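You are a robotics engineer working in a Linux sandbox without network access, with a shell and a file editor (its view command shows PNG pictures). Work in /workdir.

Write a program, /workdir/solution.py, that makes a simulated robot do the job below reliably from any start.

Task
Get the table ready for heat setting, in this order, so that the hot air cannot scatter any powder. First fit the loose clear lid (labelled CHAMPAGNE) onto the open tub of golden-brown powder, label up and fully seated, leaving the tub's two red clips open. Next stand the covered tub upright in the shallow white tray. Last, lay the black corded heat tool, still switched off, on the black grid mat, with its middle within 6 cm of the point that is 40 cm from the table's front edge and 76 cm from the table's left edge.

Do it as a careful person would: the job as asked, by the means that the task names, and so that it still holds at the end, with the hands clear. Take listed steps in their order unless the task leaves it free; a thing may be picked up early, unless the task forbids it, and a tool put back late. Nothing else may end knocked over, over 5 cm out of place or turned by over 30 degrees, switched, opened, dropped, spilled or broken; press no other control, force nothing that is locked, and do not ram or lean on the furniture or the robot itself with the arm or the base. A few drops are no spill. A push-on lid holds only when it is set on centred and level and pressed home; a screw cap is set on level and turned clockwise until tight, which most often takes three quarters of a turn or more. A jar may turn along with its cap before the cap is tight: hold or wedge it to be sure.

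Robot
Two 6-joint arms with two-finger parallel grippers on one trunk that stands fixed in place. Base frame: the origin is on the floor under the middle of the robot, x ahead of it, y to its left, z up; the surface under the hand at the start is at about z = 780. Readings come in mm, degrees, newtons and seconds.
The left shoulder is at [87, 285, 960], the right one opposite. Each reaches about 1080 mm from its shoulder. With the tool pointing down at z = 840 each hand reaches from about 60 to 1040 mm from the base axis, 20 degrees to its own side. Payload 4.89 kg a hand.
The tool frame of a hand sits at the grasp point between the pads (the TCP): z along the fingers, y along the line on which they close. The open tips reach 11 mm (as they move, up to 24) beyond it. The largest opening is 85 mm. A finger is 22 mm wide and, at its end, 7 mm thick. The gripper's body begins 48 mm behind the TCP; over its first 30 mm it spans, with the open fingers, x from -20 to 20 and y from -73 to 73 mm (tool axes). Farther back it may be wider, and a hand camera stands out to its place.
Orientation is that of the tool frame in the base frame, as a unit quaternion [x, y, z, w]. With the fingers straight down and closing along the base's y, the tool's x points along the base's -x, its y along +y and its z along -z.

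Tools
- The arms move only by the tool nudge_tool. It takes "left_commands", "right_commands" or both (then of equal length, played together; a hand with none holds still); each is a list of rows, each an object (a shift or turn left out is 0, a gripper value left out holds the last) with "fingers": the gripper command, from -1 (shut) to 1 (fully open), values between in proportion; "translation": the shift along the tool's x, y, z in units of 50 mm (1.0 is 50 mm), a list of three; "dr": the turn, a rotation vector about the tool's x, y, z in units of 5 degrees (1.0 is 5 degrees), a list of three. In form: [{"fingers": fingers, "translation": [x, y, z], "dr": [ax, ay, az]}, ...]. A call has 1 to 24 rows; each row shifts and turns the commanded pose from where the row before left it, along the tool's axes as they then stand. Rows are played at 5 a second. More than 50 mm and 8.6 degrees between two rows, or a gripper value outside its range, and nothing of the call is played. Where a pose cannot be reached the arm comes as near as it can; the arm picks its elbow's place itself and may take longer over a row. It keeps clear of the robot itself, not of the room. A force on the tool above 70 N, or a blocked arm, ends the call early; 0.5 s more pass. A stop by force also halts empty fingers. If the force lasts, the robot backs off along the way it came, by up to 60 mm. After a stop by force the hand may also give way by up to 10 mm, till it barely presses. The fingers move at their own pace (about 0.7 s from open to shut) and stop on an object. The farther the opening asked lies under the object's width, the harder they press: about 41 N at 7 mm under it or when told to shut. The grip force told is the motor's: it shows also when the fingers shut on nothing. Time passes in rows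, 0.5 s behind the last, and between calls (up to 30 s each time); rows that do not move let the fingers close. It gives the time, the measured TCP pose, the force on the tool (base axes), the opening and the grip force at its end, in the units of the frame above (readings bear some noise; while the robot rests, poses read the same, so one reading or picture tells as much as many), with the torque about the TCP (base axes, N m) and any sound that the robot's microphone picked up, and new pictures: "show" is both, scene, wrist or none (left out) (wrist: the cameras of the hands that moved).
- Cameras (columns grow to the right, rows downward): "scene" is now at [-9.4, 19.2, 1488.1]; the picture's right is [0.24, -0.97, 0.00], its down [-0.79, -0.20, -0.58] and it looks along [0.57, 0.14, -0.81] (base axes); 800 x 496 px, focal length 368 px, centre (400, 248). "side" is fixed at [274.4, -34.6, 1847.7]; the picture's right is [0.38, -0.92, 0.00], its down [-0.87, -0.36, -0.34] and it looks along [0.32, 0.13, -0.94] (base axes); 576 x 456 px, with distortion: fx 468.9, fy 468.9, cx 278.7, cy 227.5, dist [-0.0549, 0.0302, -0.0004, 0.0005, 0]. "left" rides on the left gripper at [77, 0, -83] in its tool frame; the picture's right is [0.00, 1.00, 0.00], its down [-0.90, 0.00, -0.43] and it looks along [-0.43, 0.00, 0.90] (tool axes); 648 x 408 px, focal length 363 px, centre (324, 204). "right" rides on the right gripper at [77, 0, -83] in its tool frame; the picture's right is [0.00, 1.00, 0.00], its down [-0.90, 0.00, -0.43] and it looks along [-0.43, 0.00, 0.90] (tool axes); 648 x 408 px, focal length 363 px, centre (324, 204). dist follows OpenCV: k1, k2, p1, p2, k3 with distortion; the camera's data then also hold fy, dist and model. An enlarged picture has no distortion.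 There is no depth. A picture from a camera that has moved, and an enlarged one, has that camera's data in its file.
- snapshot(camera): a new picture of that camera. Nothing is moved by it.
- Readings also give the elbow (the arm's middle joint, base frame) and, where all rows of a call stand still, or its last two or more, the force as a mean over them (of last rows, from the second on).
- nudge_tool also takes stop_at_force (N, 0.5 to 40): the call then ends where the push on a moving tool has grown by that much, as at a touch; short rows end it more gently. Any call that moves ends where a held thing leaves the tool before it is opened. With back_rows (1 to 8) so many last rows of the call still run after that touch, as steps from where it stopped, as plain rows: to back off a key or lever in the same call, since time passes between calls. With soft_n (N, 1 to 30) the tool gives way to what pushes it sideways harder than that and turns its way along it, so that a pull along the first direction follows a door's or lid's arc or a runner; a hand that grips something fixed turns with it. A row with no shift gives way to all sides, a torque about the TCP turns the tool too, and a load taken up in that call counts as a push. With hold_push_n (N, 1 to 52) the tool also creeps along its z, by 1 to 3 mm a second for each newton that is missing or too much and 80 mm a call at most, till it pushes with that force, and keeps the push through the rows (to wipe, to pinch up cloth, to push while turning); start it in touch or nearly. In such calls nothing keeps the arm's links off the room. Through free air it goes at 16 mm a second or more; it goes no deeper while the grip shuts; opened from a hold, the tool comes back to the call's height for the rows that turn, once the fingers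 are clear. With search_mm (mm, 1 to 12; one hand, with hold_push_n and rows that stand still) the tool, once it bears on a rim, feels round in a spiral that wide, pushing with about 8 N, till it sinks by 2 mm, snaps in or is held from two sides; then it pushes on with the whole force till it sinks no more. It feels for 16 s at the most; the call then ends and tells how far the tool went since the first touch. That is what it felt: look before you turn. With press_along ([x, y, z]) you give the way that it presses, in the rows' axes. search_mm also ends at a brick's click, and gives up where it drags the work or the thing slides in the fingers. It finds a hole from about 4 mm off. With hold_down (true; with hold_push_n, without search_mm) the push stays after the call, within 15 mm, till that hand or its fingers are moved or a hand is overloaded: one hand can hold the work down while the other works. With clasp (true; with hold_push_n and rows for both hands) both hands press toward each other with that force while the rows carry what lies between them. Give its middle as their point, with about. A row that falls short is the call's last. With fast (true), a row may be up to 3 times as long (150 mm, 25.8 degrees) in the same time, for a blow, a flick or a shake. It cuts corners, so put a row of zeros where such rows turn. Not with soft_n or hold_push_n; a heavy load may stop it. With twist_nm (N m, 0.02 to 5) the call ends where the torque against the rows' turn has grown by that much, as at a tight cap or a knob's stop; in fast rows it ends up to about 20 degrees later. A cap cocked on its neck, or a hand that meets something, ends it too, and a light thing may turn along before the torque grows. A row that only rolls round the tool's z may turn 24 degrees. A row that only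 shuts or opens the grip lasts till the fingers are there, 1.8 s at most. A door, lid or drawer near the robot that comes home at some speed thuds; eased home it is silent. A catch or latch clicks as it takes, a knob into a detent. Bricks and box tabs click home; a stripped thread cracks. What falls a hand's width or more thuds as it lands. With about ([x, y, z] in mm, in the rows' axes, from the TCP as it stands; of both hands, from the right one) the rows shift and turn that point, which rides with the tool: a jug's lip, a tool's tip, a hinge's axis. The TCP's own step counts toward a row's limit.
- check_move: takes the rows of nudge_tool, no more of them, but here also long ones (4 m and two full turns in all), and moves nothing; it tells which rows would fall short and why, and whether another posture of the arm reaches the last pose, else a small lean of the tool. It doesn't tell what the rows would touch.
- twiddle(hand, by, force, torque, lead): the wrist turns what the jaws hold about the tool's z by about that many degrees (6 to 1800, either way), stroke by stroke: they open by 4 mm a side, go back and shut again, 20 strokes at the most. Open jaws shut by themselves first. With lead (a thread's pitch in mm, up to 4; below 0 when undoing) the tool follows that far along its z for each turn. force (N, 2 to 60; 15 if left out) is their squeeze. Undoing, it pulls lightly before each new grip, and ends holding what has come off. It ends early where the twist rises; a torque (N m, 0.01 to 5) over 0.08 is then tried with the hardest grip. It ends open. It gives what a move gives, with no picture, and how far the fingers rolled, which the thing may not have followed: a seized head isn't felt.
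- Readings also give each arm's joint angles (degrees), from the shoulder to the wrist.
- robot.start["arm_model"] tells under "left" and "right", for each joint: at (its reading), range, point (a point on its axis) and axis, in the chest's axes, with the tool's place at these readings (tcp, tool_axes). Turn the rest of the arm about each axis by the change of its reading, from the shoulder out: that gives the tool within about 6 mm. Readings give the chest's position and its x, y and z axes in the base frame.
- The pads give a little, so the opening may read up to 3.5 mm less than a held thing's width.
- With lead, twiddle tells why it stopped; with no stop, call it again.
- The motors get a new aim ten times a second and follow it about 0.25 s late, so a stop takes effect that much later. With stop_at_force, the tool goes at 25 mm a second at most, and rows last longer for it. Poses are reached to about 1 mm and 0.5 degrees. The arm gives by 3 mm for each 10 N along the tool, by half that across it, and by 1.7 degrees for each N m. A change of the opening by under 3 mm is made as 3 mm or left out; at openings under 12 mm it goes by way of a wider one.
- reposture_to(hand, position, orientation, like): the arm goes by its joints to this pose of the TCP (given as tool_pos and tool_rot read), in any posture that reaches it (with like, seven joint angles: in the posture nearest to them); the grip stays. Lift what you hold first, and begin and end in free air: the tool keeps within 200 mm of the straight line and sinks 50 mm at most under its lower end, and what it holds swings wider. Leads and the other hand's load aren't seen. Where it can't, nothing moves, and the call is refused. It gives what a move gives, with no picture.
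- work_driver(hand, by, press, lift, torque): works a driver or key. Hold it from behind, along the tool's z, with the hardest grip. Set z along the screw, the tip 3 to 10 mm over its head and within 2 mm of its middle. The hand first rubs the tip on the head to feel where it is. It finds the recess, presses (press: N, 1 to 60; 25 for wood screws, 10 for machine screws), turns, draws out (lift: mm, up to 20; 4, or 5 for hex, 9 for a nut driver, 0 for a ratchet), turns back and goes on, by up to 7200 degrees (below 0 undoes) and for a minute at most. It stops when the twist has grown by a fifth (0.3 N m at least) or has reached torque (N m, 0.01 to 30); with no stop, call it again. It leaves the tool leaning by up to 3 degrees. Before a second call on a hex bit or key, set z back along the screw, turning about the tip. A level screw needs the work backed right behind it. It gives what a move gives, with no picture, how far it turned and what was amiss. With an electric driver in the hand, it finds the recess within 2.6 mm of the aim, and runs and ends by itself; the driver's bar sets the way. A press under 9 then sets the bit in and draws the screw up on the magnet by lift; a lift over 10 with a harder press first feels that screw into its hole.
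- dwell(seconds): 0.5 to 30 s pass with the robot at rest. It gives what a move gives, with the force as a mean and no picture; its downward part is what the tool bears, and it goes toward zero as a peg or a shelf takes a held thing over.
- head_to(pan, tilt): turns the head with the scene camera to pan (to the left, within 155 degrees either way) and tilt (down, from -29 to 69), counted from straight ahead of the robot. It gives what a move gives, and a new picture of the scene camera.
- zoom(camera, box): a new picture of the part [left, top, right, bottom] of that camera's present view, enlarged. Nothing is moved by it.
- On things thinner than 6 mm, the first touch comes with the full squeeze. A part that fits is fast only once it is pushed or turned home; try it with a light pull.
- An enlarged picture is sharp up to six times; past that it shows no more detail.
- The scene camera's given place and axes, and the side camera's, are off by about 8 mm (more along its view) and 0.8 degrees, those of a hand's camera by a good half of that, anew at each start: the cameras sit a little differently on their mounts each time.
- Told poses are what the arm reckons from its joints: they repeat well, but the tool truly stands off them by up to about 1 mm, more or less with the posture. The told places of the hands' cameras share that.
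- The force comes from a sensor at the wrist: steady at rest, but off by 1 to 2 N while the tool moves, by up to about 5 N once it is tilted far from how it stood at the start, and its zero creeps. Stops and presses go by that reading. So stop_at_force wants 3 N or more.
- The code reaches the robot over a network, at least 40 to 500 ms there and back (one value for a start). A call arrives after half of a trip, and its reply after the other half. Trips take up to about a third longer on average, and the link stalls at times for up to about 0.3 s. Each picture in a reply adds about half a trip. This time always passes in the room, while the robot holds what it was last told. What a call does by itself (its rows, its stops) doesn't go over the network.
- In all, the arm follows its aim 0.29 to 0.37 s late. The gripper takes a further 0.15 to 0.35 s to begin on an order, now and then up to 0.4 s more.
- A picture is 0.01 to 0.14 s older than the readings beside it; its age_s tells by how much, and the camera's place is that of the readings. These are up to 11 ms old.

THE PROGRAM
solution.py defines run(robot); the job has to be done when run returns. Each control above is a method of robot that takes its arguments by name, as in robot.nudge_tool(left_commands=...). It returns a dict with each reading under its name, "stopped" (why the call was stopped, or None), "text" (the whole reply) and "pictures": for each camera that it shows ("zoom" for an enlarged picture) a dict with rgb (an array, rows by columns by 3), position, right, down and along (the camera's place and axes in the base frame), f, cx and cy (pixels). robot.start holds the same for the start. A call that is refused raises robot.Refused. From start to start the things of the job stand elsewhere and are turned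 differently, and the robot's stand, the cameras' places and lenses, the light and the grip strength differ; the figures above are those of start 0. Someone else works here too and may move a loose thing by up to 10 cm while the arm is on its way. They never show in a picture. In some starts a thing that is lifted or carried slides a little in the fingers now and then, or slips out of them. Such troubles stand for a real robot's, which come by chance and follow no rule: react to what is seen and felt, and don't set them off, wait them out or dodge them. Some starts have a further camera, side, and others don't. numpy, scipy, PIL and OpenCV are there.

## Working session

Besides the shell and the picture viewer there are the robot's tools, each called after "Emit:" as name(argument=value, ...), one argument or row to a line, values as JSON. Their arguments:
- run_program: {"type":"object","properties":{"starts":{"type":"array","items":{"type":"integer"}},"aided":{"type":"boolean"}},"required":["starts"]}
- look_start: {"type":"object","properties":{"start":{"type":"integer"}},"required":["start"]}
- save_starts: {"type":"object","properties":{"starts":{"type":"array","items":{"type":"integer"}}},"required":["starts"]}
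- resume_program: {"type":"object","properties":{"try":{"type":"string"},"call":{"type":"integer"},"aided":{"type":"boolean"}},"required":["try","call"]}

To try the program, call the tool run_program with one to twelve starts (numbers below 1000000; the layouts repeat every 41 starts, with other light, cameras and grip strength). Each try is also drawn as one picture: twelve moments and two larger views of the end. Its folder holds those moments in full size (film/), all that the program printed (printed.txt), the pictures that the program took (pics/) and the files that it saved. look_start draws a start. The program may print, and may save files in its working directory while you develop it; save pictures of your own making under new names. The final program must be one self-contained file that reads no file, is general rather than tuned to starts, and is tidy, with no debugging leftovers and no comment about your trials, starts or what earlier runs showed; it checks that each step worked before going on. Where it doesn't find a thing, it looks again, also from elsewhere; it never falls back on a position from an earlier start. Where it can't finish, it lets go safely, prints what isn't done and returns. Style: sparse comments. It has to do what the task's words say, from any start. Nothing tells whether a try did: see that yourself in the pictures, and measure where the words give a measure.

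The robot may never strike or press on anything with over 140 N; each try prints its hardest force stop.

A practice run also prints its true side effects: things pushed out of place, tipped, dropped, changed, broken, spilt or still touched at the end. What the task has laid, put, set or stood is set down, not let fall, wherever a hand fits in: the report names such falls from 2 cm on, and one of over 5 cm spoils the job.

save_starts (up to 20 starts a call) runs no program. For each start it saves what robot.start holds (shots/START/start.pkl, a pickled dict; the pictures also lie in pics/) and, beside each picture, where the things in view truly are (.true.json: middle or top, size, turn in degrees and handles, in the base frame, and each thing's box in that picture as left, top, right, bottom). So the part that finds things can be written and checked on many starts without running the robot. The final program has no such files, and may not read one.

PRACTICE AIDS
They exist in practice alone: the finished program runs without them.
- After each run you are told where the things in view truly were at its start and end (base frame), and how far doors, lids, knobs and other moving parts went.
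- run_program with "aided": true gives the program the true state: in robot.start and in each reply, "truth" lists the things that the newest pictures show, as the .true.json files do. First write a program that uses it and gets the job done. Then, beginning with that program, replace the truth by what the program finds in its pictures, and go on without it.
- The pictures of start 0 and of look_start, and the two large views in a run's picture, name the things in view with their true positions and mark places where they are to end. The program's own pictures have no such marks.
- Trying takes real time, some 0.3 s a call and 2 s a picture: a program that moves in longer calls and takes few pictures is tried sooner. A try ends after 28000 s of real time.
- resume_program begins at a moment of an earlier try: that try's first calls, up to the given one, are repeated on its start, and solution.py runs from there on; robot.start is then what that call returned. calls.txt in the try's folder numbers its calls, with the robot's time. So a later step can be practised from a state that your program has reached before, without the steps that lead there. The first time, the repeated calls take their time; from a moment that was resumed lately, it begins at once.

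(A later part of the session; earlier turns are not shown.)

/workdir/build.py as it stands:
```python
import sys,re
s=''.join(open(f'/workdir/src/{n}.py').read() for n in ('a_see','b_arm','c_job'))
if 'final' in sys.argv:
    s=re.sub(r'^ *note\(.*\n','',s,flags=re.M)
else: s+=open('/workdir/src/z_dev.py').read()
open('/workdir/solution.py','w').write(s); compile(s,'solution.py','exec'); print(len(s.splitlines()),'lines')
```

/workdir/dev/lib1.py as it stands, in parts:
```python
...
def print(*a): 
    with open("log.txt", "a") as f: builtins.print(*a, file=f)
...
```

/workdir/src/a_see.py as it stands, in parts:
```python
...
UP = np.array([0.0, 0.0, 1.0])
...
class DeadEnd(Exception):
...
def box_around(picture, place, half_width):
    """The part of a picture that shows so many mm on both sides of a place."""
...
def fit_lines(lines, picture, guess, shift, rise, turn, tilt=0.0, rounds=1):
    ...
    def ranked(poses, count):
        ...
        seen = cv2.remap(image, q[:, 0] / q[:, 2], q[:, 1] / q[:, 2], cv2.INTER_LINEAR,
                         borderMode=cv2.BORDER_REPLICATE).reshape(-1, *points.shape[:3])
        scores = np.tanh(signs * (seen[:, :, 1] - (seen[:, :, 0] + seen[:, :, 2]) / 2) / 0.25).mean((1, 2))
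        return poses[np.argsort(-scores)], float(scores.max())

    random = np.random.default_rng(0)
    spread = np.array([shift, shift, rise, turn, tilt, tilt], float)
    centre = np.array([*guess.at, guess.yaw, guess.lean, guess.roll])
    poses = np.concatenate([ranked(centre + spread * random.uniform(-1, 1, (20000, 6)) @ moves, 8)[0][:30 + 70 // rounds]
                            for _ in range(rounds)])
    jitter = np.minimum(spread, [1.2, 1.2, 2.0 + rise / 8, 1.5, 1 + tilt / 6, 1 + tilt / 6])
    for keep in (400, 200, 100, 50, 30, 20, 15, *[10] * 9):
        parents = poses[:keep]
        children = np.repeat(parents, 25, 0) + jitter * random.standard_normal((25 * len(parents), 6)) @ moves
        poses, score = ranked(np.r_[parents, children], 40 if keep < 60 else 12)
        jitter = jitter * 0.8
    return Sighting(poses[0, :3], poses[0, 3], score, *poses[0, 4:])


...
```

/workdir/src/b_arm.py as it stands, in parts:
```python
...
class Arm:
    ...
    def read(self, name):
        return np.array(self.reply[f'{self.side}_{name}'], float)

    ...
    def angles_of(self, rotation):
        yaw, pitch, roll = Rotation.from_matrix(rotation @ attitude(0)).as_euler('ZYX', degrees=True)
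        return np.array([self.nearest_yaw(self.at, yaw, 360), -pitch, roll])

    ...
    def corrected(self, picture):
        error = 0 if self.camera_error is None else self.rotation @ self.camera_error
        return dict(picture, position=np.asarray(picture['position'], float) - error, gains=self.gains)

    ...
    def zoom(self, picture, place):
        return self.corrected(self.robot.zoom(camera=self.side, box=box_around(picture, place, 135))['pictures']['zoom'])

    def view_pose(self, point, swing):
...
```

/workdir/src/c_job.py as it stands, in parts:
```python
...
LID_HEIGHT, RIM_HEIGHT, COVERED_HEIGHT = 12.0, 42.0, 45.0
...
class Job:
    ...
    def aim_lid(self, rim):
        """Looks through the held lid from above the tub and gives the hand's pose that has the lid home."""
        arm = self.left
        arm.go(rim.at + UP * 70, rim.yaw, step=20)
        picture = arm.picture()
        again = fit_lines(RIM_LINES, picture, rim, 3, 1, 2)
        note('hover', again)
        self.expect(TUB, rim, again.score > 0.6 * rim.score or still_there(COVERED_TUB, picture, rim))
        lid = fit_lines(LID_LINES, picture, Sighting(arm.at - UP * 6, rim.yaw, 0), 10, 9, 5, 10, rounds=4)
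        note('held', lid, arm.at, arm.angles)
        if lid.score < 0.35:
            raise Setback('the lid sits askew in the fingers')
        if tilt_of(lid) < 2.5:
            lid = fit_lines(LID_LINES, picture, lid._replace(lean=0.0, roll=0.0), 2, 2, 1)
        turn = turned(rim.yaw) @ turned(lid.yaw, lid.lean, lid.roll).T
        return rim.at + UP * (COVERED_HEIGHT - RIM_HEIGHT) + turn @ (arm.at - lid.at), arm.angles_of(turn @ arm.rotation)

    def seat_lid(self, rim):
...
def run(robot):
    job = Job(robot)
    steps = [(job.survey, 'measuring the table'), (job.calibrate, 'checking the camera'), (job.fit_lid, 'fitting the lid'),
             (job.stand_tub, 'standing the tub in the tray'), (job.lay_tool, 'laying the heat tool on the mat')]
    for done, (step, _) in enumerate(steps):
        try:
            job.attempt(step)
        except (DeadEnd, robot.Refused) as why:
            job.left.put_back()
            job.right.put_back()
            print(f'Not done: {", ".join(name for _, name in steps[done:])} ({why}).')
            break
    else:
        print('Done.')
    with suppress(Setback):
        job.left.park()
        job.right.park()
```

```bash
cd /workdir && python3 - <<'EOF'
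import re
def sub(path, old, new):
    s=open(path).read(); assert s.count(old)==1,(path,old,s.count(old)); open(path,'w').write(s.replace(old,new))
sub('src/a_see.py',"""    poses = np.concatenate([ranked(centre + spread * random.uniform(-1, 1, (20000, 6)) @ moves, 8)[0][:30 + 70 // rounds]
                            for _ in range(rounds)])
""","""    batches = (centre + spread * random.uniform(-1, 1, (20000, 6)) @ moves for _ in range(rounds))
    poses = np.concatenate([ranked(batch, 8)[0][:30 + 70 // rounds] for batch in batches])
""")
sub('src/b_arm.py',"""        return self.corrected(self.robot.zoom(camera=self.side, box=box_around(picture, place, 135))['pictures']['zoom'])
""","""        reply = self.robot.zoom(camera=self.side, box=box_around(picture, place, 135))
        return self.corrected(reply['pictures']['zoom'])
""")
sub('src/c_job.py',"""        return rim.at + UP * (COVERED_HEIGHT - RIM_HEIGHT) + turn @ (arm.at - lid.at), arm.angles_of(turn @ arm.rotation)
""","""        seat = rim.at + UP * (COVERED_HEIGHT - RIM_HEIGHT)
        return seat + turn @ (arm.at - lid.at), arm.angles_of(turn @ arm.rotation)
""")
sub('src/c_job.py',"""    steps = [(job.survey, 'measuring the table'), (job.calibrate, 'checking the camera'), (job.fit_lid, 'fitting the lid'),
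             (job.stand_tub, 'standing the tub in the tray'), (job.lay_tool, 'laying the heat tool on the mat')]
""","""    steps = [(job.survey, 'measuring the table'),
             (job.calibrate, 'checking the camera'),
             (job.fit_lid, 'fitting the lid'),
             (job.stand_tub, 'standing the tub in the tray'),
             (job.lay_tool, 'laying the heat tool on the mat')]
""")
EOF
python3 build.py final; awk 'length>120' solution.py
python3 - <<'EOF'
import ast,collections
src=open('/workdir/solution.py').read(); t=ast.parse(src)
loads=collections.Counter(n.id for n in ast.walk(t) if isinstance(n,ast.Name) and isinstance(n.ctx,ast.Load))
attrs=collections.Counter(n.attr for n in ast.walk(t) if isinstance(n,ast.Attribute) and isinstance(n.ctx,ast.Load))
for n in t.body:
    if isinstance(n,(ast.Import,ast.ImportFrom)):
        for a in n.names:
            if not loads[a.asname or a.name]: print('unused import',a.name)
    if isinstance(n,ast.Assign):
        for x in ast.walk(n):
            if isinstance(x,ast.Name) and isinstance(x.ctx,ast.Store) and not loads[x.id]: print('unused global',x.id)
for f in ast.walk(t):
    if isinstance(f,ast.FunctionDef):
        if not loads[f.name] and not attrs[f.name] and not f.name.startswith('__'): print('unused def',f.name)
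        L={n.id for n in ast.walk(f) if isinstance(n,ast.Name) and isinstance(n.ctx,ast.Load)}
        for n in ast.walk(f):
            if isinstance(n,ast.Name) and isinstance(n.ctx,ast.Store) and n.id not in L and n.id!='_': print('unused local',f.name,n.id)
            if isinstance(n,ast.arg) and n.arg not in L and n.arg!='self': print('unused arg',f.name,n.arg)
    if isinstance(f,ast.Attribute) and isinstance(f.ctx,ast.Store) and not attrs[f.attr]: print('unused attr',f.attr)
EOF
grep -n "open(\|note\|truth\|pickle\|import os\|print(" solution.py
```

```text
846 lines
unused def run
840:            print(f'Not done: {", ".join(name for _, name in steps[done:])} ({why}).')
843:        print('Done.')
```

Emit:
run_program(
  starts=[4103,4107,4110,4114,4117,4121,4124,4128,4129,4133,4136,4139],
)

```text
start 4103: the program ran to its end; ended at 379 s after 233 calls; force stops 0; side effects: none; picture: runs/020_start4103/film.png
truly, at the start (base frame, mm): champagne powder tub middle [955.0, 132.0, 807.0], turned -68.0 degrees; powder catch tray middle [488.0, 235.0, 791.0], turned 135.0 degrees; heat tool middle [579.0, -472.0, 805.0], turned 94.0 degrees; glass mat top [740.0, 245.0, 786.0], turned -90.0 degrees; dandelion seed stamp middle [718.0, 406.0, 788.0], turned -90.0 degrees; big dandelion stamp middle [729.0, 419.0, 788.0], turned -90.0 degrees; powder spoon middle [650.0, -185.0, 787.0], turned 82.0 degrees; second dandelion stamp middle [730.0, 438.0, 788.0], turned -90.0 degrees; puffball stamp middle [783.0, 432.0, 788.0], turned -90.0 degrees; thank you stamp middle [700.0, 469.0, 788.0], turned -90.0 degrees; love stamp middle [718.0, 477.0, 788.0], turned -90.0 degrees; clear stamp sheet middle [758.0, 467.0, 786.0], turned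 -66.0 degrees; flower mug sticker middle [842.0, 368.0, 788.0], turned -90.0 degrees; hello stamp middle [739.0, 491.0, 788.0], turned -90.0 degrees; wish stamp middle [776.0, 501.0, 788.0], turned -90.0 degrees; floral paper panel middle [869.0, 383.0, 787.0], its own corners [[797.0, 424.0, 786.0], [809.0, 325.0, 786.0], [942.0, 341.0, 787.0], [930.0, 440.0, 787.0]], 100% lying open
truly, at the end (base frame, mm): champagne powder tub middle [487.0, 235.0, 805.0], turned -135.0 degrees; powder catch tray middle [488.0, 235.0, 791.0], turned 135.0 degrees; heat tool middle [752.0, 241.0, 811.0], turned -70.0 degrees; glass mat top [740.0, 245.0, 786.0], turned -90.0 degrees; kraft gift tag middle [660.0, 815.0, 780.0], its own corners [[635.0, 841.0, 780.0], [640.0, 771.0, 780.0], [686.0, 775.0, 780.0], [681.0, 844.0, 780.0]], 100% lying open; blank cream card middle [665.0, 700.0, 780.0], its own corners [[635.0, 747.0, 780.0], [629.0, 657.0, 780.0], [695.0, 653.0, 780.0], [701.0, 742.0, 780.0]], 100% lying open; white gift tag middle [660.0, 925.0, 780.0], its own corners [[640.0, 955.0, 780.0], [634.0, 885.0, 780.0], [679.0, 881.0, 780.0], [686.0, 951.0, 780.0]], 100% lying open; fine brush middle [639.0, -360.0, 785.0], turned -89.0 degrees; blank black card middle [665.0, 585.0, 780.0], its own corners [[630.0, 624.0, 780.0], [634.0, 542.0, 780.0], [700.0, 546.0, 780.0], [696.0, 628.0, 780.0]], 100% lying open
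truly, parts that move: heat tool switch slides from 0 (shut) to 8 (open) mm: 0 at the start, 0 to 0 on the way, 0 at the end; left clip turns from 0 (shut) to 95 (open) degrees: 62 at the start, 62 to 65 on the way, 65 at the end; right clip turns from 0 (shut) to 95 (open) degrees: 96 at the start, 96 to 96 on the way, 96 at the end; buttons tub left clip turns from 0 (shut) to 95 (open) degrees: -0 at the start, -0 to -0 on the way, -0 at the end; spare tub left clip turns from 0 (shut) to 95 (open) degrees: -0 at the start, -0 to -0 on the way, -0 at the end; buttons tub right clip turns from 0 (shut) to 95 (open) degrees: -0 at the start, -0 to -0 on the way, -0 at the end
Done.

start 4107: the program ran to its end; ended at 256 s after 141 calls; force stops 0; side effects: none; picture: runs/020_start4107/film.png
truly, at the start (base frame, mm): champagne powder tub middle [937.0, 183.0, 807.0], turned 72.0 degrees; powder catch tray middle [377.0, 203.0, 791.0], turned -63.0 degrees; heat tool middle [779.0, -522.0, 805.0], turned -127.0 degrees; glass mat top [690.0, 195.0, 786.0], turned -90.0 degrees; powder spoon middle [600.0, -235.0, 787.0], turned 82.0 degrees; champagne tub lid middle [470.0, -50.0, 786.0], turned -65.0 degrees; big dandelion stamp middle [679.0, 369.0, 788.0], turned -90.0 degrees; thank you stamp middle [650.0, 419.0, 788.0], turned -90.0 degrees; second dandelion stamp middle [680.0, 388.0, 788.0], turned -90.0 degrees; love stamp middle [668.0, 427.0, 788.0], turned -90.0 degrees; hello stamp middle [689.0, 441.0, 788.0], turned -90.0 degrees; clear stamp sheet middle [708.0, 417.0, 786.0], turned -66.0 degrees; clear ink lid middle [795.0, -235.0, 793.0], turned -86.0 degrees; clear ink pad middle [795.0, -235.0, 787.0], turned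 -86.0 degrees; wish stamp middle [726.0, 451.0, 788.0], turned -90.0 degrees; fine brush middle [585.0, -410.0, 785.0], turned -88.0 degrees
truly, at the end (base frame, mm): champagne powder tub middle [376.0, 204.0, 805.0], turned 27.0 degrees; powder catch tray middle [377.0, 203.0, 791.0], turned -63.0 degrees; heat tool middle [700.0, 196.0, 811.0], turned -77.0 degrees; glass mat top [690.0, 195.0, 786.0], turned -90.0 degrees; kraft gift tag middle [610.0, 765.0, 780.0], its own corners [[585.0, 791.0, 780.0], [590.0, 721.0, 780.0], [636.0, 725.0, 780.0], [631.0, 794.0, 780.0]], 100% lying open; fine brush middle [585.0, -410.0, 785.0], turned -88.0 degrees; white gift tag middle [610.0, 875.0, 780.0], its own corners [[590.0, 905.0, 780.0], [584.0, 835.0, 780.0], [629.0, 831.0, 780.0], [636.0, 901.0, 780.0]], 100% lying open; blank cream card middle [615.0, 650.0, 780.0], its own corners [[585.0, 697.0, 780.0], [579.0, 607.0, 780.0], [645.0, 603.0, 780.0], [651.0, 692.0, 780.0]], 100% lying open; thanks wood stamp middle [705.0, 760.0, 793.0], turned -84.0 degrees; handmade wood stamp middle [710.0, 850.0, 793.0], turned -98.0 degrees; coral ink lid middle [720.0, 650.0, 793.0], turned -94.0 degrees
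truly, parts that move: heat tool switch slides from 0 (shut) to 8 (open) mm: 0 at the start, 0 to 0 on the way, 0 at the end; left clip turns from 0 (shut) to 95 (open) degrees: 62 at the start, 62 to 62.4 on the way, 62.4 at the end; right clip turns from 0 (shut) to 95 (open) degrees: 96 at the start, 96 to 96 on the way, 96 at the end; buttons tub left clip turns from 0 (shut) to 95 (open) degrees: -0 at the start, -0 to -0 on the way, -0 at the end; stamp cleaner spray trigger turns from 0 (shut) to 20 (open) degrees: -0 at the start, -0 to -0 on the way, -0 at the end
Done.

start 4110: the program ran to its end; ended at 231 s after 126 calls; force stops 0; side effects: none; picture: runs/020_start4110/film.png
truly, at the start (base frame, mm): champagne powder tub middle [755.0, 95.0, 807.0], turned 8.0 degrees; powder catch tray middle [542.0, 330.0, 791.0], turned 173.0 degrees; heat tool middle [567.0, -328.0, 805.0], turned -76.0 degrees; glass mat top [790.0, 245.0, 786.0], turned -90.0 degrees; thank you stamp middle [750.0, 469.0, 788.0], turned -90.0 degrees; big dandelion stamp middle [779.0, 419.0, 788.0], turned -90.0 degrees; second dandelion stamp middle [780.0, 438.0, 788.0], turned -90.0 degrees; love stamp middle [768.0, 477.0, 788.0], turned -90.0 degrees; hello stamp middle [789.0, 491.0, 788.0], turned -90.0 degrees; clear stamp sheet middle [808.0, 467.0, 786.0], turned -66.0 degrees; heat tool switch middle [568.0, -331.0, 835.0], slid to 0.0 (shut 0.0, open 8.0); wish stamp middle [826.0, 501.0, 788.0], turned -90.0 degrees; blank black card middle [715.0, 585.0, 780.0], its own corners [[680.0, 624.0, 780.0], [684.0, 542.0, 780.0], [750.0, 546.0, 780.0], [746.0, 628.0, 780.0]], 100% lying open; flower mug sticker middle [892.0, 368.0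, 788.0], turned -90.0 degrees; sage ink lid middle [820.0, 585.0, 793.0], turned -85.0 degrees; floral paper panel middle [919.0, 383.0, 787.0], its own corners [[847.0, 425.0, 786.0], [859.0, 325.0, 786.0], [991.0, 341.0, 787.0], [979.0, 441.0, 787.0]], 100% lying open
truly, at the end (base frame, mm): champagne powder tub middle [539.0, 330.0, 805.0], turned 82.0 degrees; powder catch tray middle [542.0, 330.0, 791.0], turned 173.0 degrees; heat tool middle [786.0, 245.0, 811.0], turned -76.0 degrees; glass mat top [790.0, 245.0, 786.0], turned -90.0 degrees; kraft gift tag middle [710.0, 815.0, 780.0], its own corners [[685.0, 841.0, 780.0], [690.0, 771.0, 780.0], [736.0, 775.0, 780.0], [731.0, 845.0, 780.0]], 100% lying open; blank cream card middle [715.0, 700.0, 780.0], its own corners [[685.0, 747.0, 780.0], [679.0, 657.0, 780.0], [745.0, 653.0, 780.0], [751.0, 743.0, 780.0]], 100% lying open
truly, parts that move: heat tool switch slides from 0 (shut) to 8 (open) mm: 0 at the start, 0 to 0 on the way, 0 at the end; left clip turns from 0 (shut) to 95 (open) degrees: 62 at the start, 62 to 64.9 on the way, 64.9 at the end; right clip turns from 0 (shut) to 95 (open) degrees: 96 at the start, 96 to 96 on the way, 96 at the end; spare tub left clip turns from 0 (shut) to 95 (open) degrees: -0 at the start, -0 to -0 on the way, -0 at the end; buttons tub left clip turns from 0 (shut) to 95 (open) degrees: -0 at the start, -0 to -0 on the way, -0 at the end
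Done.

start 4114: the program ran to its end; ended at 249 s after 127 calls; force stops 0; side effects: none; picture: runs/020_start4114/film.png
truly, at the start (base frame, mm): champagne powder tub middle [750.0, -23.0, 807.0], turned 85.0 degrees; powder catch tray middle [486.0, 405.0, 791.0], turned -118.0 degrees; heat tool middle [556.0, -404.0, 805.0], turned -103.0 degrees; glass mat top [740.0, 195.0, 786.0], turned -90.0 degrees; dandelion seed stamp middle [718.0, 356.0, 788.0], turned -90.0 degrees; big dandelion stamp middle [729.0, 369.0, 788.0], turned -90.0 degrees; second dandelion stamp middle [730.0, 388.0, 788.0], turned -90.0 degrees; thank you stamp middle [700.0, 419.0, 788.0], turned -90.0 degrees; love stamp middle [718.0, 427.0, 788.0], turned -90.0 degrees; puffball stamp middle [783.0, 382.0, 788.0], turned -90.0 degrees; powder spoon middle [650.0, -235.0, 787.0], turned 82.0 degrees; clear stamp sheet middle [758.0, 417.0, 786.0], turned -66.0 degrees; hello stamp middle [739.0, 441.0, 788.0], turned -90.0 degrees; heat tool switch middle [555.0, -407.0, 835.0], slid to 0.0 (shut 0.0, open 8.0); champagne tub lid middle [520.0, -50.0, 786.0], turned -65.0 degrees; wish stamp middle [776.0, 451.0, 788.0], turned -90.0 degrees
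truly, at the end (base frame, mm): champagne powder tub middle [485.0, 405.0, 805.0], turned 152.0 degrees; powder catch tray middle [486.0, 405.0, 791.0], turned -118.0 degrees; heat tool middle [746.0, 198.0, 811.0], turned -76.0 degrees; glass mat top [740.0, 195.0, 786.0], turned -90.0 degrees; kraft gift tag middle [660.0, 765.0, 780.0], its own corners [[635.0, 791.0, 780.0], [640.0, 721.0, 780.0], [686.0, 725.0, 780.0], [681.0, 794.0, 780.0]], 100% lying open; fine brush middle [635.0, -410.0, 785.0], turned -88.0 degrees; white gift tag middle [660.0, 875.0, 780.0], its own corners [[640.0, 905.0, 780.0], [634.0, 835.0, 780.0], [679.0, 831.0, 780.0], [686.0, 901.0, 780.0]], 100% lying open; blank cream card middle [665.0, 650.0, 780.0], its own corners [[635.0, 697.0, 780.0], [629.0, 607.0, 780.0], [695.0, 603.0, 780.0], [701.0, 692.0, 780.0]], 100% lying open
truly, parts that move: heat tool switch slides from 0 (shut) to 8 (open) mm: 0 at the start, 0 to 0 on the way, 0 at the end; left clip turns from 0 (shut) to 95 (open) degrees: 62 at the start, 62 to 68.2 on the way, 68.2 at the end; right clip turns from 0 (shut) to 95 (open) degrees: 96 at the start, 96 to 96 on the way, 96 at the end; spare tub left clip turns from 0 (shut) to 95 (open) degrees: -0 at the start, -0 to -0 on the way, -0 at the end; buttons tub left clip turns from 0 (shut) to 95 (open) degrees: -0 at the start, -0 to -0 on the way, -0 at the end
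Done.

start 4117: the program ran to its end; ended at 306 s after 142 calls; force stops 0; side effects: none; picture: runs/020_start4117/film.png
truly, at the start (base frame, mm): champagne powder tub middle [924.0, 232.0, 807.0], turned 91.0 degrees; powder catch tray middle [414.0, 174.0, 791.0], turned -37.0 degrees; heat tool middle [673.0, -322.0, 805.0], turned -85.0 degrees; glass mat top [690.0, 195.0, 786.0], turned -90.0 degrees; big dandelion stamp middle [679.0, 369.0, 788.0], turned -90.0 degrees; champagne tub lid middle [470.0, -50.0, 786.0], turned -65.0 degrees; powder spoon middle [600.0, -235.0, 787.0], turned 82.0 degrees; thank you stamp middle [650.0, 419.0, 788.0], turned -90.0 degrees; second dandelion stamp middle [680.0, 388.0, 788.0], turned -90.0 degrees; love stamp middle [668.0, 427.0, 788.0], turned -90.0 degrees; clear stamp sheet middle [708.0, 417.0, 786.0], turned -66.0 degrees; heat tool switch middle [673.0, -325.0, 835.0], slid to 0.0 (shut 0.0, open 8.0); wish stamp middle [726.0, 451.0, 788.0], turned -90.0 degrees; flower mug sticker middle [792.0, 318.0, 788.0], turned -90.0 degrees; blank black card middle [615.0, 535.0, 780.0], its own corners [[580.0, 574.0, 780.0], [584.0, 492.0, 780.0], [650.0, 496.0, 780.0], [646.0, 578.0, 780.0]], 100% lying open; floral paper panel middle [819.0, 333.0, 787.0], its own corners [[747.0, 375.0, 786.0], [759.0, 275.0, 786.0], [891.0, 291.0, 787.0], [879.0, 391.0, 787.0]], 100% lying open
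truly, at the end (base frame, mm): champagne powder tub middle [414.0, 175.0, 805.0], turned 53.0 degrees; powder catch tray middle [414.0, 174.0, 791.0], turned -37.0 degrees; heat tool middle [699.0, 199.0, 811.0], turned -76.0 degrees; glass mat top [690.0, 195.0, 786.0], turned -90.0 degrees; kraft gift tag middle [610.0, 765.0, 780.0], its own corners [[585.0, 791.0, 780.0], [590.0, 721.0, 780.0], [636.0, 725.0, 780.0], [631.0, 795.0, 780.0]], 100% lying open; fine brush middle [585.0, -410.0, 785.0], turned -88.0 degrees; white gift tag middle [610.0, 875.0, 780.0], its own corners [[590.0, 905.0, 780.0], [583.0, 835.0, 780.0], [629.0, 831.0, 780.0], [635.0, 901.0, 780.0]], 100% lying open; blank cream card middle [615.0, 650.0, 780.0], its own corners [[585.0, 697.0, 780.0], [579.0, 607.0, 780.0], [645.0, 603.0, 780.0], [651.0, 693.0, 780.0]], 100% lying open; thanks wood stamp middle [705.0, 760.0, 793.0], turned -84.0 degrees; handmade wood stamp middle [710.0, 850.0, 793.0], turned -98.0 degrees; coral ink lid middle [720.0, 650.0, 793.0], turned -94.0 degrees
truly, parts that move: heat tool switch slides from 0 (shut) to 8 (open) mm: 0 at the start, 0 to 0 on the way, 0 at the end; right clip turns from 0 (shut) to 95 (open) degrees: 96 at the start, 96 to 96 on the way, 96 at the end; left clip turns from 0 (shut) to 95 (open) degrees: 62 at the start, 62 to 64 on the way, 64 at the end; buttons tub left clip turns from 0 (shut) to 95 (open) degrees: -0 at the start, -0 to -0 on the way, -0 at the end
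Done.

start 4121: the program ran to its end; ended at 269 s after 140 calls; force stops 0; side effects: none; picture: runs/020_start4121/film.png
truly, at the start (base frame, mm): champagne powder tub middle [720.0, 169.0, 807.0], turned 99.0 degrees; powder catch tray middle [464.0, 381.0, 791.0], turned -106.0 degrees; heat tool middle [775.0, -251.0, 805.0], turned -82.0 degrees; glass mat top [790.0, 295.0, 786.0], turned -90.0 degrees; powder spoon middle [700.0, -135.0, 787.0], turned 82.0 degrees; champagne tub lid middle [570.0, 50.0, 786.0], turned -65.0 degrees; heat tool switch middle [776.0, -254.0, 835.0], slid to 0.0 (shut 0.0, open 8.0); right clip middle [712.0, 221.0, 816.0], turned to 96.0 degrees (shut 0.0, open 95.0); fine brush middle [685.0, -310.0, 785.0], turned -88.0 degrees; thank you stamp middle [750.0, 519.0, 788.0], turned -90.0 degrees; big dandelion stamp middle [779.0, 469.0, 788.0], turned -90.0 degrees; love stamp middle [768.0, 527.0, 788.0], turned -90.0 degrees; second dandelion stamp middle [780.0, 488.0, 788.0], turned -90.0 degrees; left clip middle [728.0, 119.0, 822.0], turned to 62.0 degrees (shut 0.0, open 95.0); clear stamp sheet middle [808.0, 517.0, 786.0], turned -66.0 degrees; blank black card middle [715.0, 635.0, 780.0], its own corners [[680.0, 674.0, 780.0], [684.0, 592.0, 780.0], [750.0, 596.0, 780.0], [746.0, 678.0, 780.0]], 100% lying open
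truly, at the end (base frame, mm): champagne powder tub middle [463.0, 382.0, 805.0], turned 164.0 degrees; powder catch tray middle [464.0, 381.0, 791.0], turned -106.0 degrees; heat tool middle [795.0, 284.0, 811.0], turned -75.0 degrees; glass mat top [790.0, 295.0, 786.0], turned -90.0 degrees; blank cream card middle [715.0, 750.0, 780.0], its own corners [[685.0, 797.0, 780.0], [679.0, 707.0, 780.0], [745.0, 703.0, 780.0], [751.0, 792.0, 780.0]], 100% lying open; kraft gift tag middle [710.0, 865.0, 780.0], its own corners [[685.0, 891.0, 780.0], [690.0, 821.0, 780.0], [736.0, 825.0, 780.0], [731.0, 894.0, 780.0]], 100% lying open
truly, parts that move: heat tool switch slides from 0 (shut) to 8 (open) mm: 0 at the start, 0 to 0 on the way, 0 at the end; right clip turns from 0 (shut) to 95 (open) degrees: 96 at the start, 96 to 96.1 on the way, 96.1 at the end; left clip turns from 0 (shut) to 95 (open) degrees: 62 at the start, 62 to 63.8 on the way, 63.8 at the end; stamp cleaner spray trigger turns from 0 (shut) to 20 (open) degrees: -0 at the start, -0 to -0 on the way, -0 at the end; spare tub left clip turns from 0 (shut) to 95 (open) degrees: -0 at the start, -0 to -0 on the way, -0 at the end; buttons tub left clip turns from 0 (shut) to 95 (open) degrees: -0 at the start, -0 to -0 on the way, -0 at the end
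Done.

start 4124: the program ran to its end; ended at 244 s after 125 calls; force stops 0; side effects: none; picture: runs/020_start4124/film.png
truly, at the start (base frame, mm): champagne powder tub middle [699.0, 293.0, 807.0], turned -25.0 degrees; powder catch tray middle [371.0, 358.0, 791.0], turned 117.0 degrees; heat tool middle [742.0, -564.0, 805.0], turned -10.0 degrees; glass mat top [690.0, 195.0, 786.0], turned -90.0 degrees; champagne tub lid middle [470.0, -50.0, 786.0], turned -65.0 degrees; powder spoon middle [600.0, -235.0, 787.0], turned 82.0 degrees; left clip middle [653.0, 314.0, 822.0], turned to 62.0 degrees (shut 0.0, open 95.0); clear ink lid middle [795.0, -235.0, 793.0], turned -86.0 degrees; right clip middle [747.0, 271.0, 816.0], turned to 96.0 degrees (shut 0.0, open 95.0); clear ink pad middle [795.0, -235.0, 787.0], turned -86.0 degrees; big dandelion stamp middle [679.0, 369.0, 788.0], turned -90.0 degrees; thank you stamp middle [650.0, 419.0, 788.0], turned -90.0 degrees; second dandelion stamp middle [680.0, 388.0, 788.0], turned -90.0 degrees; love stamp middle [668.0, 427.0, 788.0], turned -90.0 degrees; clear stamp sheet middle [708.0, 417.0, 786.0], turned -66.0 degrees; fine brush middle [585.0, -410.0, 785.0], turned -88.0 degrees
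truly, at the end (base frame, mm): champagne powder tub middle [371.0, 358.0, 805.0], turned -154.0 degrees; powder catch tray middle [371.0, 358.0, 791.0], turned 117.0 degrees; heat tool middle [691.0, 198.0, 811.0], turned -75.0 degrees; glass mat top [690.0, 195.0, 786.0], turned -90.0 degrees; kraft gift tag middle [610.0, 765.0, 780.0], its own corners [[585.0, 791.0, 780.0], [590.0, 721.0, 780.0], [636.0, 725.0, 780.0], [631.0, 794.0, 780.0]], 100% lying open; fine brush middle [585.0, -410.0, 785.0], turned -88.0 degrees; white gift tag middle [610.0, 875.0, 780.0], its own corners [[590.0, 905.0, 780.0], [584.0, 835.0, 780.0], [629.0, 831.0, 780.0], [636.0, 901.0, 780.0]], 100% lying open; blank cream card middle [615.0, 650.0, 780.0], its own corners [[585.0, 697.0, 780.0], [579.0, 607.0, 780.0], [645.0, 603.0, 780.0], [651.0, 692.0, 780.0]], 100% lying open; thanks wood stamp middle [705.0, 760.0, 793.0], turned -84.0 degrees; handmade wood stamp middle [710.0, 850.0, 793.0], turned -98.0 degrees; coral ink lid middle [720.0, 650.0, 793.0], turned -94.0 degrees
truly, parts that move: left clip turns from 0 (shut) to 95 (open) degrees: 62 at the start, 62 to 64.2 on the way, 64.2 at the end; right clip turns from 0 (shut) to 95 (open) degrees: 96 at the start, 96 to 96 on the way, 96 at the end; heat tool switch slides from 0 (shut) to 8 (open) mm: 0 at the start, 0 to 0 on the way, 0 at the end; stamp cleaner spray trigger turns from 0 (shut) to 20 (open) degrees: -0 at the start, -0 to -0 on the way, -0 at the end; buttons tub left clip turns from 0 (shut) to 95 (open) degrees: -0 at the start, -0 to -0 on the way, -0 at the end; spare tub left clip turns from 0 (shut) to 95 (open) degrees: -0 at the start, -0 to -0 on the way, -0 at the end
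Done.

start 4128: the program ran to its end; ended at 245 s after 124 calls; force stops 0; side effects: none; picture: runs/020_start4128/film.png
truly, at the start (base frame, mm): champagne powder tub middle [656.0, 53.0, 807.0], turned 149.0 degrees; powder catch tray middle [378.0, 182.0, 791.0], turned 98.0 degrees; heat tool middle [735.0, -465.0, 805.0], turned -19.0 degrees; glass mat top [690.0, 245.0, 786.0], turned -90.0 degrees; right clip middle [611.0, 80.0, 816.0], turned to 96.0 degrees (shut 0.0, open 95.0); powder spoon middle [600.0, -185.0, 787.0], turned 82.0 degrees; left clip middle [700.0, 27.0, 822.0], turned to 62.0 degrees (shut 0.0, open 95.0); big dandelion stamp middle [679.0, 419.0, 788.0], turned -90.0 degrees; flower mug sticker middle [792.0, 368.0, 788.0], turned -90.0 degrees; second dandelion stamp middle [680.0, 438.0, 788.0], turned -90.0 degrees; puffball stamp middle [733.0, 432.0, 788.0], turned -90.0 degrees; green dandelion panel middle [821.0, 381.0, 787.0], its own corners [[761.0, 415.0, 787.0], [767.0, 338.0, 787.0], [881.0, 347.0, 787.0], [875.0, 424.0, 787.0]], 100% lying open; floral paper panel middle [819.0, 383.0, 787.0], its own corners [[747.0, 424.0, 786.0], [759.0, 325.0, 786.0], [892.0, 341.0, 787.0], [880.0, 440.0, 787.0]], 100% lying open; champagne tub lid middle [470.0, 0.0, 786.0], turned -65.0 degrees; black birthday card middle [881.0, 220.0, 786.0], its own corners [[831.0, 238.0, 786.0], [874.0, 168.0, 786.0], [930.0, 202.0, 786.0], [887.0, 272.0, 786.0]], 100% lying open; thank you stamp middle [650.0, 469.0, 788.0], turned -90.0 degrees
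truly, at the end (base frame, mm): champagne powder tub middle [378.0, 181.0, 805.0], turned -172.0 degrees; powder catch tray middle [378.0, 182.0, 791.0], turned 98.0 degrees; heat tool middle [699.0, 241.0, 811.0], turned -71.0 degrees; glass mat top [690.0, 245.0, 786.0], turned -90.0 degrees; kraft gift tag middle [610.0, 815.0, 780.0], its own corners [[585.0, 841.0, 780.0], [590.0, 771.0, 780.0], [636.0, 775.0, 780.0], [631.0, 844.0, 780.0]], 100% lying open; blank cream card middle [615.0, 700.0, 780.0], its own corners [[585.0, 747.0, 780.0], [579.0, 657.0, 780.0], [645.0, 653.0, 780.0], [651.0, 742.0, 780.0]], 100% lying open; white gift tag middle [610.0, 925.0, 780.0], its own corners [[590.0, 955.0, 780.0], [584.0, 885.0, 780.0], [629.0, 881.0, 780.0], [636.0, 951.0, 780.0]], 100% lying open; fine brush middle [585.0, -360.0, 785.0], turned -88.0 degrees; thanks wood stamp middle [705.0, 810.0, 793.0], turned -84.0 degrees; blank black card middle [615.0, 585.0, 780.0], its own corners [[580.0, 624.0, 780.0], [584.0, 542.0, 780.0], [650.0, 546.0, 780.0], [646.0, 628.0, 780.0]], 100% lying open; coral ink lid middle [720.0, 700.0, 793.0], turned -94.0 degrees; handmade wood stamp middle [710.0, 900.0, 793.0], turned -98.0 degrees; coral ink pad middle [720.0, 700.0, 787.0], turned -94.0 degrees
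truly, parts that move: right clip turns from 0 (shut) to 95 (open) degrees: 96 at the start, 96 to 96 on the way, 96 at the end; left clip turns from 0 (shut) to 95 (open) degrees: 62 at the start, 62 to 63.1 on the way, 63.1 at the end; heat tool switch slides from 0 (shut) to 8 (open) mm: 0 at the start, 0 to 0 on the way, 0 at the end; stamp cleaner spray trigger turns from 0 (shut) to 20 (open) degrees: -0 at the start, -0 to -0 on the way, -0 at the end; buttons tub left clip turns from 0 (shut) to 95 (open) degrees: -0 at the start, -0 to -0 on the way, -0 at the end
Done.

start 4129: the program ran to its end; ended at 259 s after 139 calls; force stops 0; side effects: none; picture: runs/020_start4129/film.png
truly, at the start (base frame, mm): champagne powder tub middle [1054.0, 267.0, 807.0], turned -37.0 degrees; powder catch tray middle [537.0, 463.0, 791.0], turned -16.0 degrees; heat tool middle [533.0, -345.0, 805.0], turned 179.0 degrees; glass mat top [790.0, 245.0, 786.0], turned -90.0 degrees; heat tool switch middle [530.0, -345.0, 835.0], slid to 0.0 (shut 0.0, open 8.0); champagne tub lid middle [570.0, 0.0, 786.0], turned -65.0 degrees; powder spoon middle [700.0, -185.0, 787.0], turned 82.0 degrees; love stamp middle [768.0, 477.0, 788.0], turned -90.0 degrees; big dandelion stamp middle [779.0, 419.0, 788.0], turned -90.0 degrees; blank black card middle [715.0, 585.0, 780.0], its own corners [[680.0, 624.0, 780.0], [684.0, 542.0, 780.0], [750.0, 546.0, 780.0], [746.0, 628.0, 780.0]], 100% lying open; second dandelion stamp middle [780.0, 438.0, 788.0], turned -90.0 degrees; clear stamp sheet middle [808.0, 467.0, 786.0], turned -66.0 degrees; fine brush middle [685.0, -360.0, 786.0], turned -87.0 degrees; wish stamp middle [826.0, 501.0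, 788.0], turned -90.0 degrees; sage ink lid middle [820.0, 585.0, 793.0], turned -85.0 degrees; sage ink pad middle [820.0, 585.0, 787.0], turned -85.0 degrees
truly, at the end (base frame, mm): champagne powder tub middle [538.0, 464.0, 805.0], turned -105.0 degrees; powder catch tray middle [537.0, 463.0, 791.0], turned -16.0 degrees; heat tool middle [785.0, 247.0, 811.0], turned -75.0 degrees; glass mat top [790.0, 245.0, 786.0], turned -90.0 degrees; left clip middle [551.0, 514.0, 820.0], turned to 63.9 degrees (shut 0.0, open 95.0); kraft gift tag middle [710.0, 815.0, 780.0], its own corners [[685.0, 841.0, 780.0], [690.0, 771.0, 780.0], [736.0, 775.0, 780.0], [731.0, 844.0, 780.0]], 100% lying open; champagne tub lid middle [538.0, 464.0, 823.0], turned -106.0 degrees; blank cream card middle [715.0, 700.0, 780.0], its own corners [[685.0, 747.0, 780.0], [679.0, 657.0, 780.0], [745.0, 653.0, 780.0], [751.0, 742.0, 780.0]], 100% lying open
truly, parts that move: heat tool switch slides from 0 (shut) to 8 (open) mm: 0 at the start, 0 to 0 on the way, 0 at the end; left clip turns from 0 (shut) to 95 (open) degrees: 62 at the start, 62 to 63.9 on the way, 63.9 at the end; right clip turns from 0 (shut) to 95 (open) degrees: 96 at the start, 96 to 96 on the way, 96 at the end; buttons tub left clip turns from 0 (shut) to 95 (open) degrees: -0 at the start, -0 to -0 on the way, -0 at the end; spare tub left clip turns from 0 (shut) to 95 (open) degrees: -0 at the start, -0 to -0 on the way, -0 at the end
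Done.

start 4133: the program ran to its end; ended at 285 s after 128 calls; force stops 0; side effects: none; picture: runs/020_start4133/film.png
truly, at the start (base frame, mm): champagne powder tub middle [841.0, 340.0, 807.0], turned 116.0 degrees; powder catch tray middle [519.0, 425.0, 791.0], turned -167.0 degrees; heat tool middle [873.0, -397.0, 805.0], turned -166.0 degrees; glass mat top [790.0, 295.0, 786.0], turned -90.0 degrees; powder spoon middle [700.0, -135.0, 787.0], turned 82.0 degrees; champagne tub lid middle [570.0, 50.0, 786.0], turned -65.0 degrees; fine brush middle [685.0, -310.0, 785.0], turned -88.0 degrees; right clip middle [818.0, 387.0, 816.0], turned to 96.0 degrees (shut 0.0, open 95.0); thank you stamp middle [750.0, 519.0, 788.0], turned -90.0 degrees; big dandelion stamp middle [779.0, 469.0, 788.0], turned -90.0 degrees; love stamp middle [768.0, 527.0, 788.0], turned -90.0 degrees; second dandelion stamp middle [780.0, 488.0, 788.0], turned -90.0 degrees; left clip middle [864.0, 294.0, 822.0], turned to 62.0 degrees (shut 0.0, open 95.0); clear stamp sheet middle [808.0, 517.0, 786.0], turned -66.0 degrees; blank black card middle [715.0, 635.0, 780.0], its own corners [[680.0, 674.0, 780.0], [684.0, 592.0, 780.0], [750.0, 596.0, 780.0], [746.0, 678.0, 780.0]], 100% lying open
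truly, at the end (base frame, mm): champagne powder tub middle [518.0, 427.0, 805.0], turned 103.0 degrees; powder catch tray middle [519.0, 425.0, 791.0], turned -167.0 degrees; heat tool middle [782.0, 287.0, 811.0], turned -77.0 degrees; glass mat top [790.0, 295.0, 786.0], turned -90.0 degrees; right clip middle [506.0, 478.0, 814.0], turned to 96.0 degrees (shut 0.0, open 95.0); blank cream card middle [715.0, 750.0, 780.0], its own corners [[685.0, 797.0, 780.0], [679.0, 707.0, 780.0], [745.0, 703.0, 780.0], [751.0, 792.0, 780.0]], 100% lying open; kraft gift tag middle [710.0, 865.0, 780.0], its own corners [[685.0, 891.0, 780.0], [690.0, 821.0, 780.0], [736.0, 825.0, 780.0], [731.0, 894.0, 780.0]], 100% lying open
truly, parts that move: right clip turns from 0 (shut) to 95 (open) degrees: 96 at the start, 96 to 96 on the way, 96 at the end; left clip turns from 0 (shut) to 95 (open) degrees: 62 at the start, 62 to 66.8 on the way, 66.8 at the end; heat tool switch slides from 0 (shut) to 8 (open) mm: 0 at the start, 0 to 0 on the way, 0 at the end; stamp cleaner spray trigger turns from 0 (shut) to 20 (open) degrees: -0 at the start, -0 to -0 on the way, -0 at the end; spare tub left clip turns from 0 (shut) to 95 (open) degrees: -0 at the start, -0 to -0 on the way, -0 at the end; buttons tub left clip turns from 0 (shut) to 95 (open) degrees: -0 at the start, -0 to -0 on the way, -0 at the end
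Done.

start 4136: the program ran to its end; ended at 268 s after 140 calls; force stops 0; side effects: none; picture: runs/020_start4136/film.png
truly, at the start (base frame, mm): champagne powder tub middle [1014.0, 149.0, 807.0], turned -108.0 degrees; powder catch tray middle [462.0, 260.0, 791.0], turned 40.0 degrees; heat tool middle [686.0, -428.0, 805.0], turned 93.0 degrees; glass mat top [740.0, 245.0, 786.0], turned -90.0 degrees; thank you stamp middle [700.0, 469.0, 788.0], turned -90.0 degrees; big dandelion stamp middle [729.0, 419.0, 788.0], turned -90.0 degrees; second dandelion stamp middle [730.0, 438.0, 788.0], turned -90.0 degrees; love stamp middle [718.0, 477.0, 788.0], turned -90.0 degrees; hello stamp middle [739.0, 491.0, 788.0], turned -90.0 degrees; clear stamp sheet middle [758.0, 467.0, 786.0], turned -66.0 degrees; puffball stamp middle [783.0, 432.0, 788.0], turned -90.0 degrees; wish stamp middle [776.0, 501.0, 788.0], turned -90.0 degrees; blank black card middle [665.0, 585.0, 780.0], its own corners [[630.0, 624.0, 780.0], [634.0, 542.0, 780.0], [700.0, 546.0, 780.0], [696.0, 628.0, 780.0]], 100% lying open; flower mug sticker middle [842.0, 368.0, 788.0], turned -90.0 degrees; sage ink lid middle [770.0, 585.0, 793.0], turned -85.0 degrees; sage ink pad middle [770.0, 585.0, 787.0], turned -85.0 degrees
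truly, at the end (base frame, mm): champagne powder tub middle [463.0, 259.0, 805.0], turned -50.0 degrees; powder catch tray middle [462.0, 260.0, 791.0], turned 40.0 degrees; heat tool middle [745.0, 240.0, 811.0], turned -69.0 degrees; glass mat top [740.0, 245.0, 786.0], turned -90.0 degrees; kraft gift tag middle [660.0, 815.0, 780.0], its own corners [[635.0, 841.0, 780.0], [640.0, 771.0, 780.0], [686.0, 775.0, 780.0], [681.0, 844.0, 780.0]], 100% lying open; blank cream card middle [665.0, 700.0, 780.0], its own corners [[635.0, 747.0, 780.0], [629.0, 657.0, 780.0], [695.0, 653.0, 780.0], [701.0, 742.0, 780.0]], 100% lying open; white gift tag middle [660.0, 925.0, 780.0], its own corners [[640.0, 955.0, 780.0], [634.0, 885.0, 780.0], [679.0, 881.0, 780.0], [686.0, 951.0, 780.0]], 100% lying open; fine brush middle [635.0, -360.0, 785.0], turned -88.0 degrees
truly, parts that move: heat tool switch slides from 0 (shut) to 8 (open) mm: 0 at the start, 0 to 0 on the way, 0 at the end; right clip turns from 0 (shut) to 95 (open) degrees: 96 at the start, 96 to 96 on the way, 96 at the end; left clip turns from 0 (shut) to 95 (open) degrees: 62 at the start, 62 to 66.6 on the way, 66.6 at the end; buttons tub left clip turns from 0 (shut) to 95 (open) degrees: -0 at the start, -0 to -0 on the way, -0 at the end; spare tub left clip turns from 0 (shut) to 95 (open) degrees: -0 at the start, -0 to -0 on the way, -0 at the end; buttons tub right clip turns from 0 (shut) to 95 (open) degrees: -0 at the start, -0 to -0 on the way, -0 at the end; spare tub right clip turns from 0 (shut) to 95 (open) degrees: -0 at the start, -0 to -0 on the way, -0 at the end
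Done.

start 4139: the program ran to its end; ended at 279 s after 143 calls; force stops 0; side effects: none; picture: runs/020_start4139/film.png
truly, at the start (base frame, mm): champagne powder tub middle [1051.0, 235.0, 807.0], turned -177.0 degrees; powder catch tray middle [548.0, 209.0, 791.0], turned 71.0 degrees; heat tool middle [810.0, -413.0, 805.0], turned 92.0 degrees; glass mat top [790.0, 195.0, 786.0], turned -90.0 degrees; champagne tub lid middle [570.0, -50.0, 786.0], turned -65.0 degrees; thank you stamp middle [750.0, 419.0, 788.0], turned -90.0 degrees; big dandelion stamp middle [779.0, 369.0, 788.0], turned -90.0 degrees; second dandelion stamp middle [780.0, 388.0, 788.0], turned -90.0 degrees; love stamp middle [768.0, 427.0, 788.0], turned -90.0 degrees; powder spoon middle [700.0, -235.0, 787.0], turned 82.0 degrees; clear stamp sheet middle [808.0, 417.0, 786.0], turned -66.0 degrees; wish stamp middle [826.0, 451.0, 788.0], turned -90.0 degrees; blank black card middle [715.0, 535.0, 780.0], its own corners [[680.0, 574.0, 780.0], [684.0, 492.0, 780.0], [750.0, 496.0, 780.0], [746.0, 578.0, 780.0]], 100% lying open; flower mug sticker middle [892.0, 318.0, 788.0], turned -90.0 degrees; sage ink lid middle [820.0, 535.0, 793.0], turned -85.0 degrees; floral paper panel middle [919.0, 333.0, 787.0], its own corners [[847.0, 374.0, 786.0], [859.0, 275.0, 786.0], [991.0, 291.0, 787.0], [980.0, 390.0, 787.0]], 100% lying open
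truly, at the end (base frame, mm): champagne powder tub middle [547.0, 207.0, 805.0], turned 160.0 degrees; powder catch tray middle [548.0, 209.0, 791.0], turned 71.0 degrees; heat tool middle [791.0, 191.0, 811.0], turned -74.0 degrees; glass mat top [790.0, 195.0, 786.0], turned -90.0 degrees; fine brush middle [685.0, -410.0, 785.0], turned -88.0 degrees; kraft gift tag middle [710.0, 765.0, 780.0], its own corners [[685.0, 791.0, 780.0], [690.0, 721.0, 780.0], [736.0, 725.0, 780.0], [731.0, 794.0, 780.0]], 100% lying open; white gift tag middle [710.0, 875.0, 780.0], its own corners [[690.0, 905.0, 780.0], [684.0, 835.0, 780.0], [729.0, 831.0, 780.0], [736.0, 901.0, 780.0]], 100% lying open
truly, parts that move: heat tool switch slides from 0 (shut) to 8 (open) mm: 0 at the start, 0 to 0 on the way, 0 at the end; right clip turns from 0 (shut) to 95 (open) degrees: 96 at the start, 96 to 96 on the way, 96 at the end; left clip turns from 0 (shut) to 95 (open) degrees: 62 at the start, 62 to 65.7 on the way, 65.7 at the end; buttons tub left clip turns from 0 (shut) to 95 (open) degrees: -0 at the start, -0 to -0 on the way, -0 at the end; stamp cleaner spray trigger turns from 0 (shut) to 20 (open) degrees: -0 at the start, -0 to -0 on the way, -0 at the end
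Done.
```

```bash
cd /workdir && ls runs/020_start4103 runs/020_start4103/film; head -c 1500 runs/020_start4103/calls.txt; echo; for d in runs/020_*; do echo $d calls $(wc -l < $d/calls.txt) snap $(grep -ci snap $d/calls.txt) left $(grep -ci "left the tool" $d/calls.txt) thud $(grep -ci thud $d/calls.txt); done
```

```text
runs/020_start4103:
calls.txt
film
film.png
pics
printed.txt
solution.py

runs/020_start4103/film:
00_0s.png
01_23s.png
02_41s.png
03_69s.png
04_92s.png
05_118s.png
06_140s.png
07_174s.png
08_209s.png
09_262s.png
10_311s.png
11_379s.png
1 4.0 s nudge_tool
2 6.8 s nudge_tool
3 8.1 s head_to
4 8.2 s snapshot
5 8.3 s snapshot
6 10.6 s nudge_tool
7 10.6 s snapshot
8 12.2 s zoom
9 13.4 s zoom
10 14.4 s zoom
11 16.2 s zoom
12 22.6 s nudge_tool
13 22.7 s snapshot
14 28.4 s nudge_tool
15 28.5 s snapshot
16 28.7 s zoom
17 34.0 s nudge_tool
18 34.1 s snapshot
19 41.1 s nudge_tool
20 42.0 s nudge_tool
21 42.0 s snapshot
22 48.5 s nudge_tool
23 49.4 s nudge_tool
24 49.5 s snapshot
25 52.5 s nudge_tool
26 55.1 s nudge_tool
27 55.2 s snapshot
28 55.4 s zoom
29 60.7 s nudge_tool
30 60.8 s snapshot
31 63.3 s nudge_tool
32 65.5 s nudge_tool
33 65.6 s snapshot
34 69.2 s nudge_tool
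35 70.7 s nudge_tool
36 72.5 s nudge_tool
37 73.8 s nudge_tool
38 74.7 s nudge_tool
39 76.5 s nudge_tool
40 79.2 s nudge_tool
41 79.3 s snapshot
42 79.5 s zoom
43 83.9 s nudge_tool
44 84.0 s snapshot
45 85.2 s nudge_tool
46 85.3 s snapshot
47 86.9 s nudge_tool
48 88.6 s nudge_tool
49 88.6 s snapshot
50 92.2 s nudge_tool
51 93.9 s nudge_tool
52 95.5 s nudge_tool
53 97.6 s nudge_tool
54 100.8 s nudge_tool
55 103.9 s nudge_tool
56 105.2 s nudge_tool
57 106.3 s nudge_tool
58 108.1 s nudge_tool
59 109.6 s nudge_tool
60 109.7 s snapshot
61 112.4 s nudge_tool
62 113.3 s nudge_tool
63 113.3 s snapshot
64 114.4 s nudge_tool
65 117.6 s nudge_tool
66 117.7 s snapshot
67 118.0 s zoom
68 120.3 s zoom
69 123.8 s nudge_tool
70 123.9 s snapshot
71 124.1 s zoom
72 128.6 s nudge_tool
73 129.4 s nudge_tool
74 129.5 s snapshot
75 132.4 s nudge_tool
76 134.3 s nudge_too
runs/020_start4103 calls 233 snap 58 left 0 thud 0
runs/020_start4107 calls 141 snap 32 left 0 thud 0
runs/020_start4110 calls 126 snap 30 left 0 thud 0
runs/020_start4114 calls 127 snap 30 left 0 thud 0
runs/020_start4117 calls 142 snap 33 left 0 thud 0
runs/020_start4121 calls 140 snap 34 left 0 thud 0
runs/020_start4124 calls 125 snap 30 left 0 thud 0
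runs/020_start4128 calls 124 snap 30 left 0 thud 0
runs/020_start4129 calls 139 snap 32 left 0 thud 0
runs/020_start4133 calls 128 snap 32 left 0 thud 0
runs/020_start4136 calls 140 snap 32 left 0 thud 0
runs/020_start4139 calls 143 snap 32 left 0 thud 0
```

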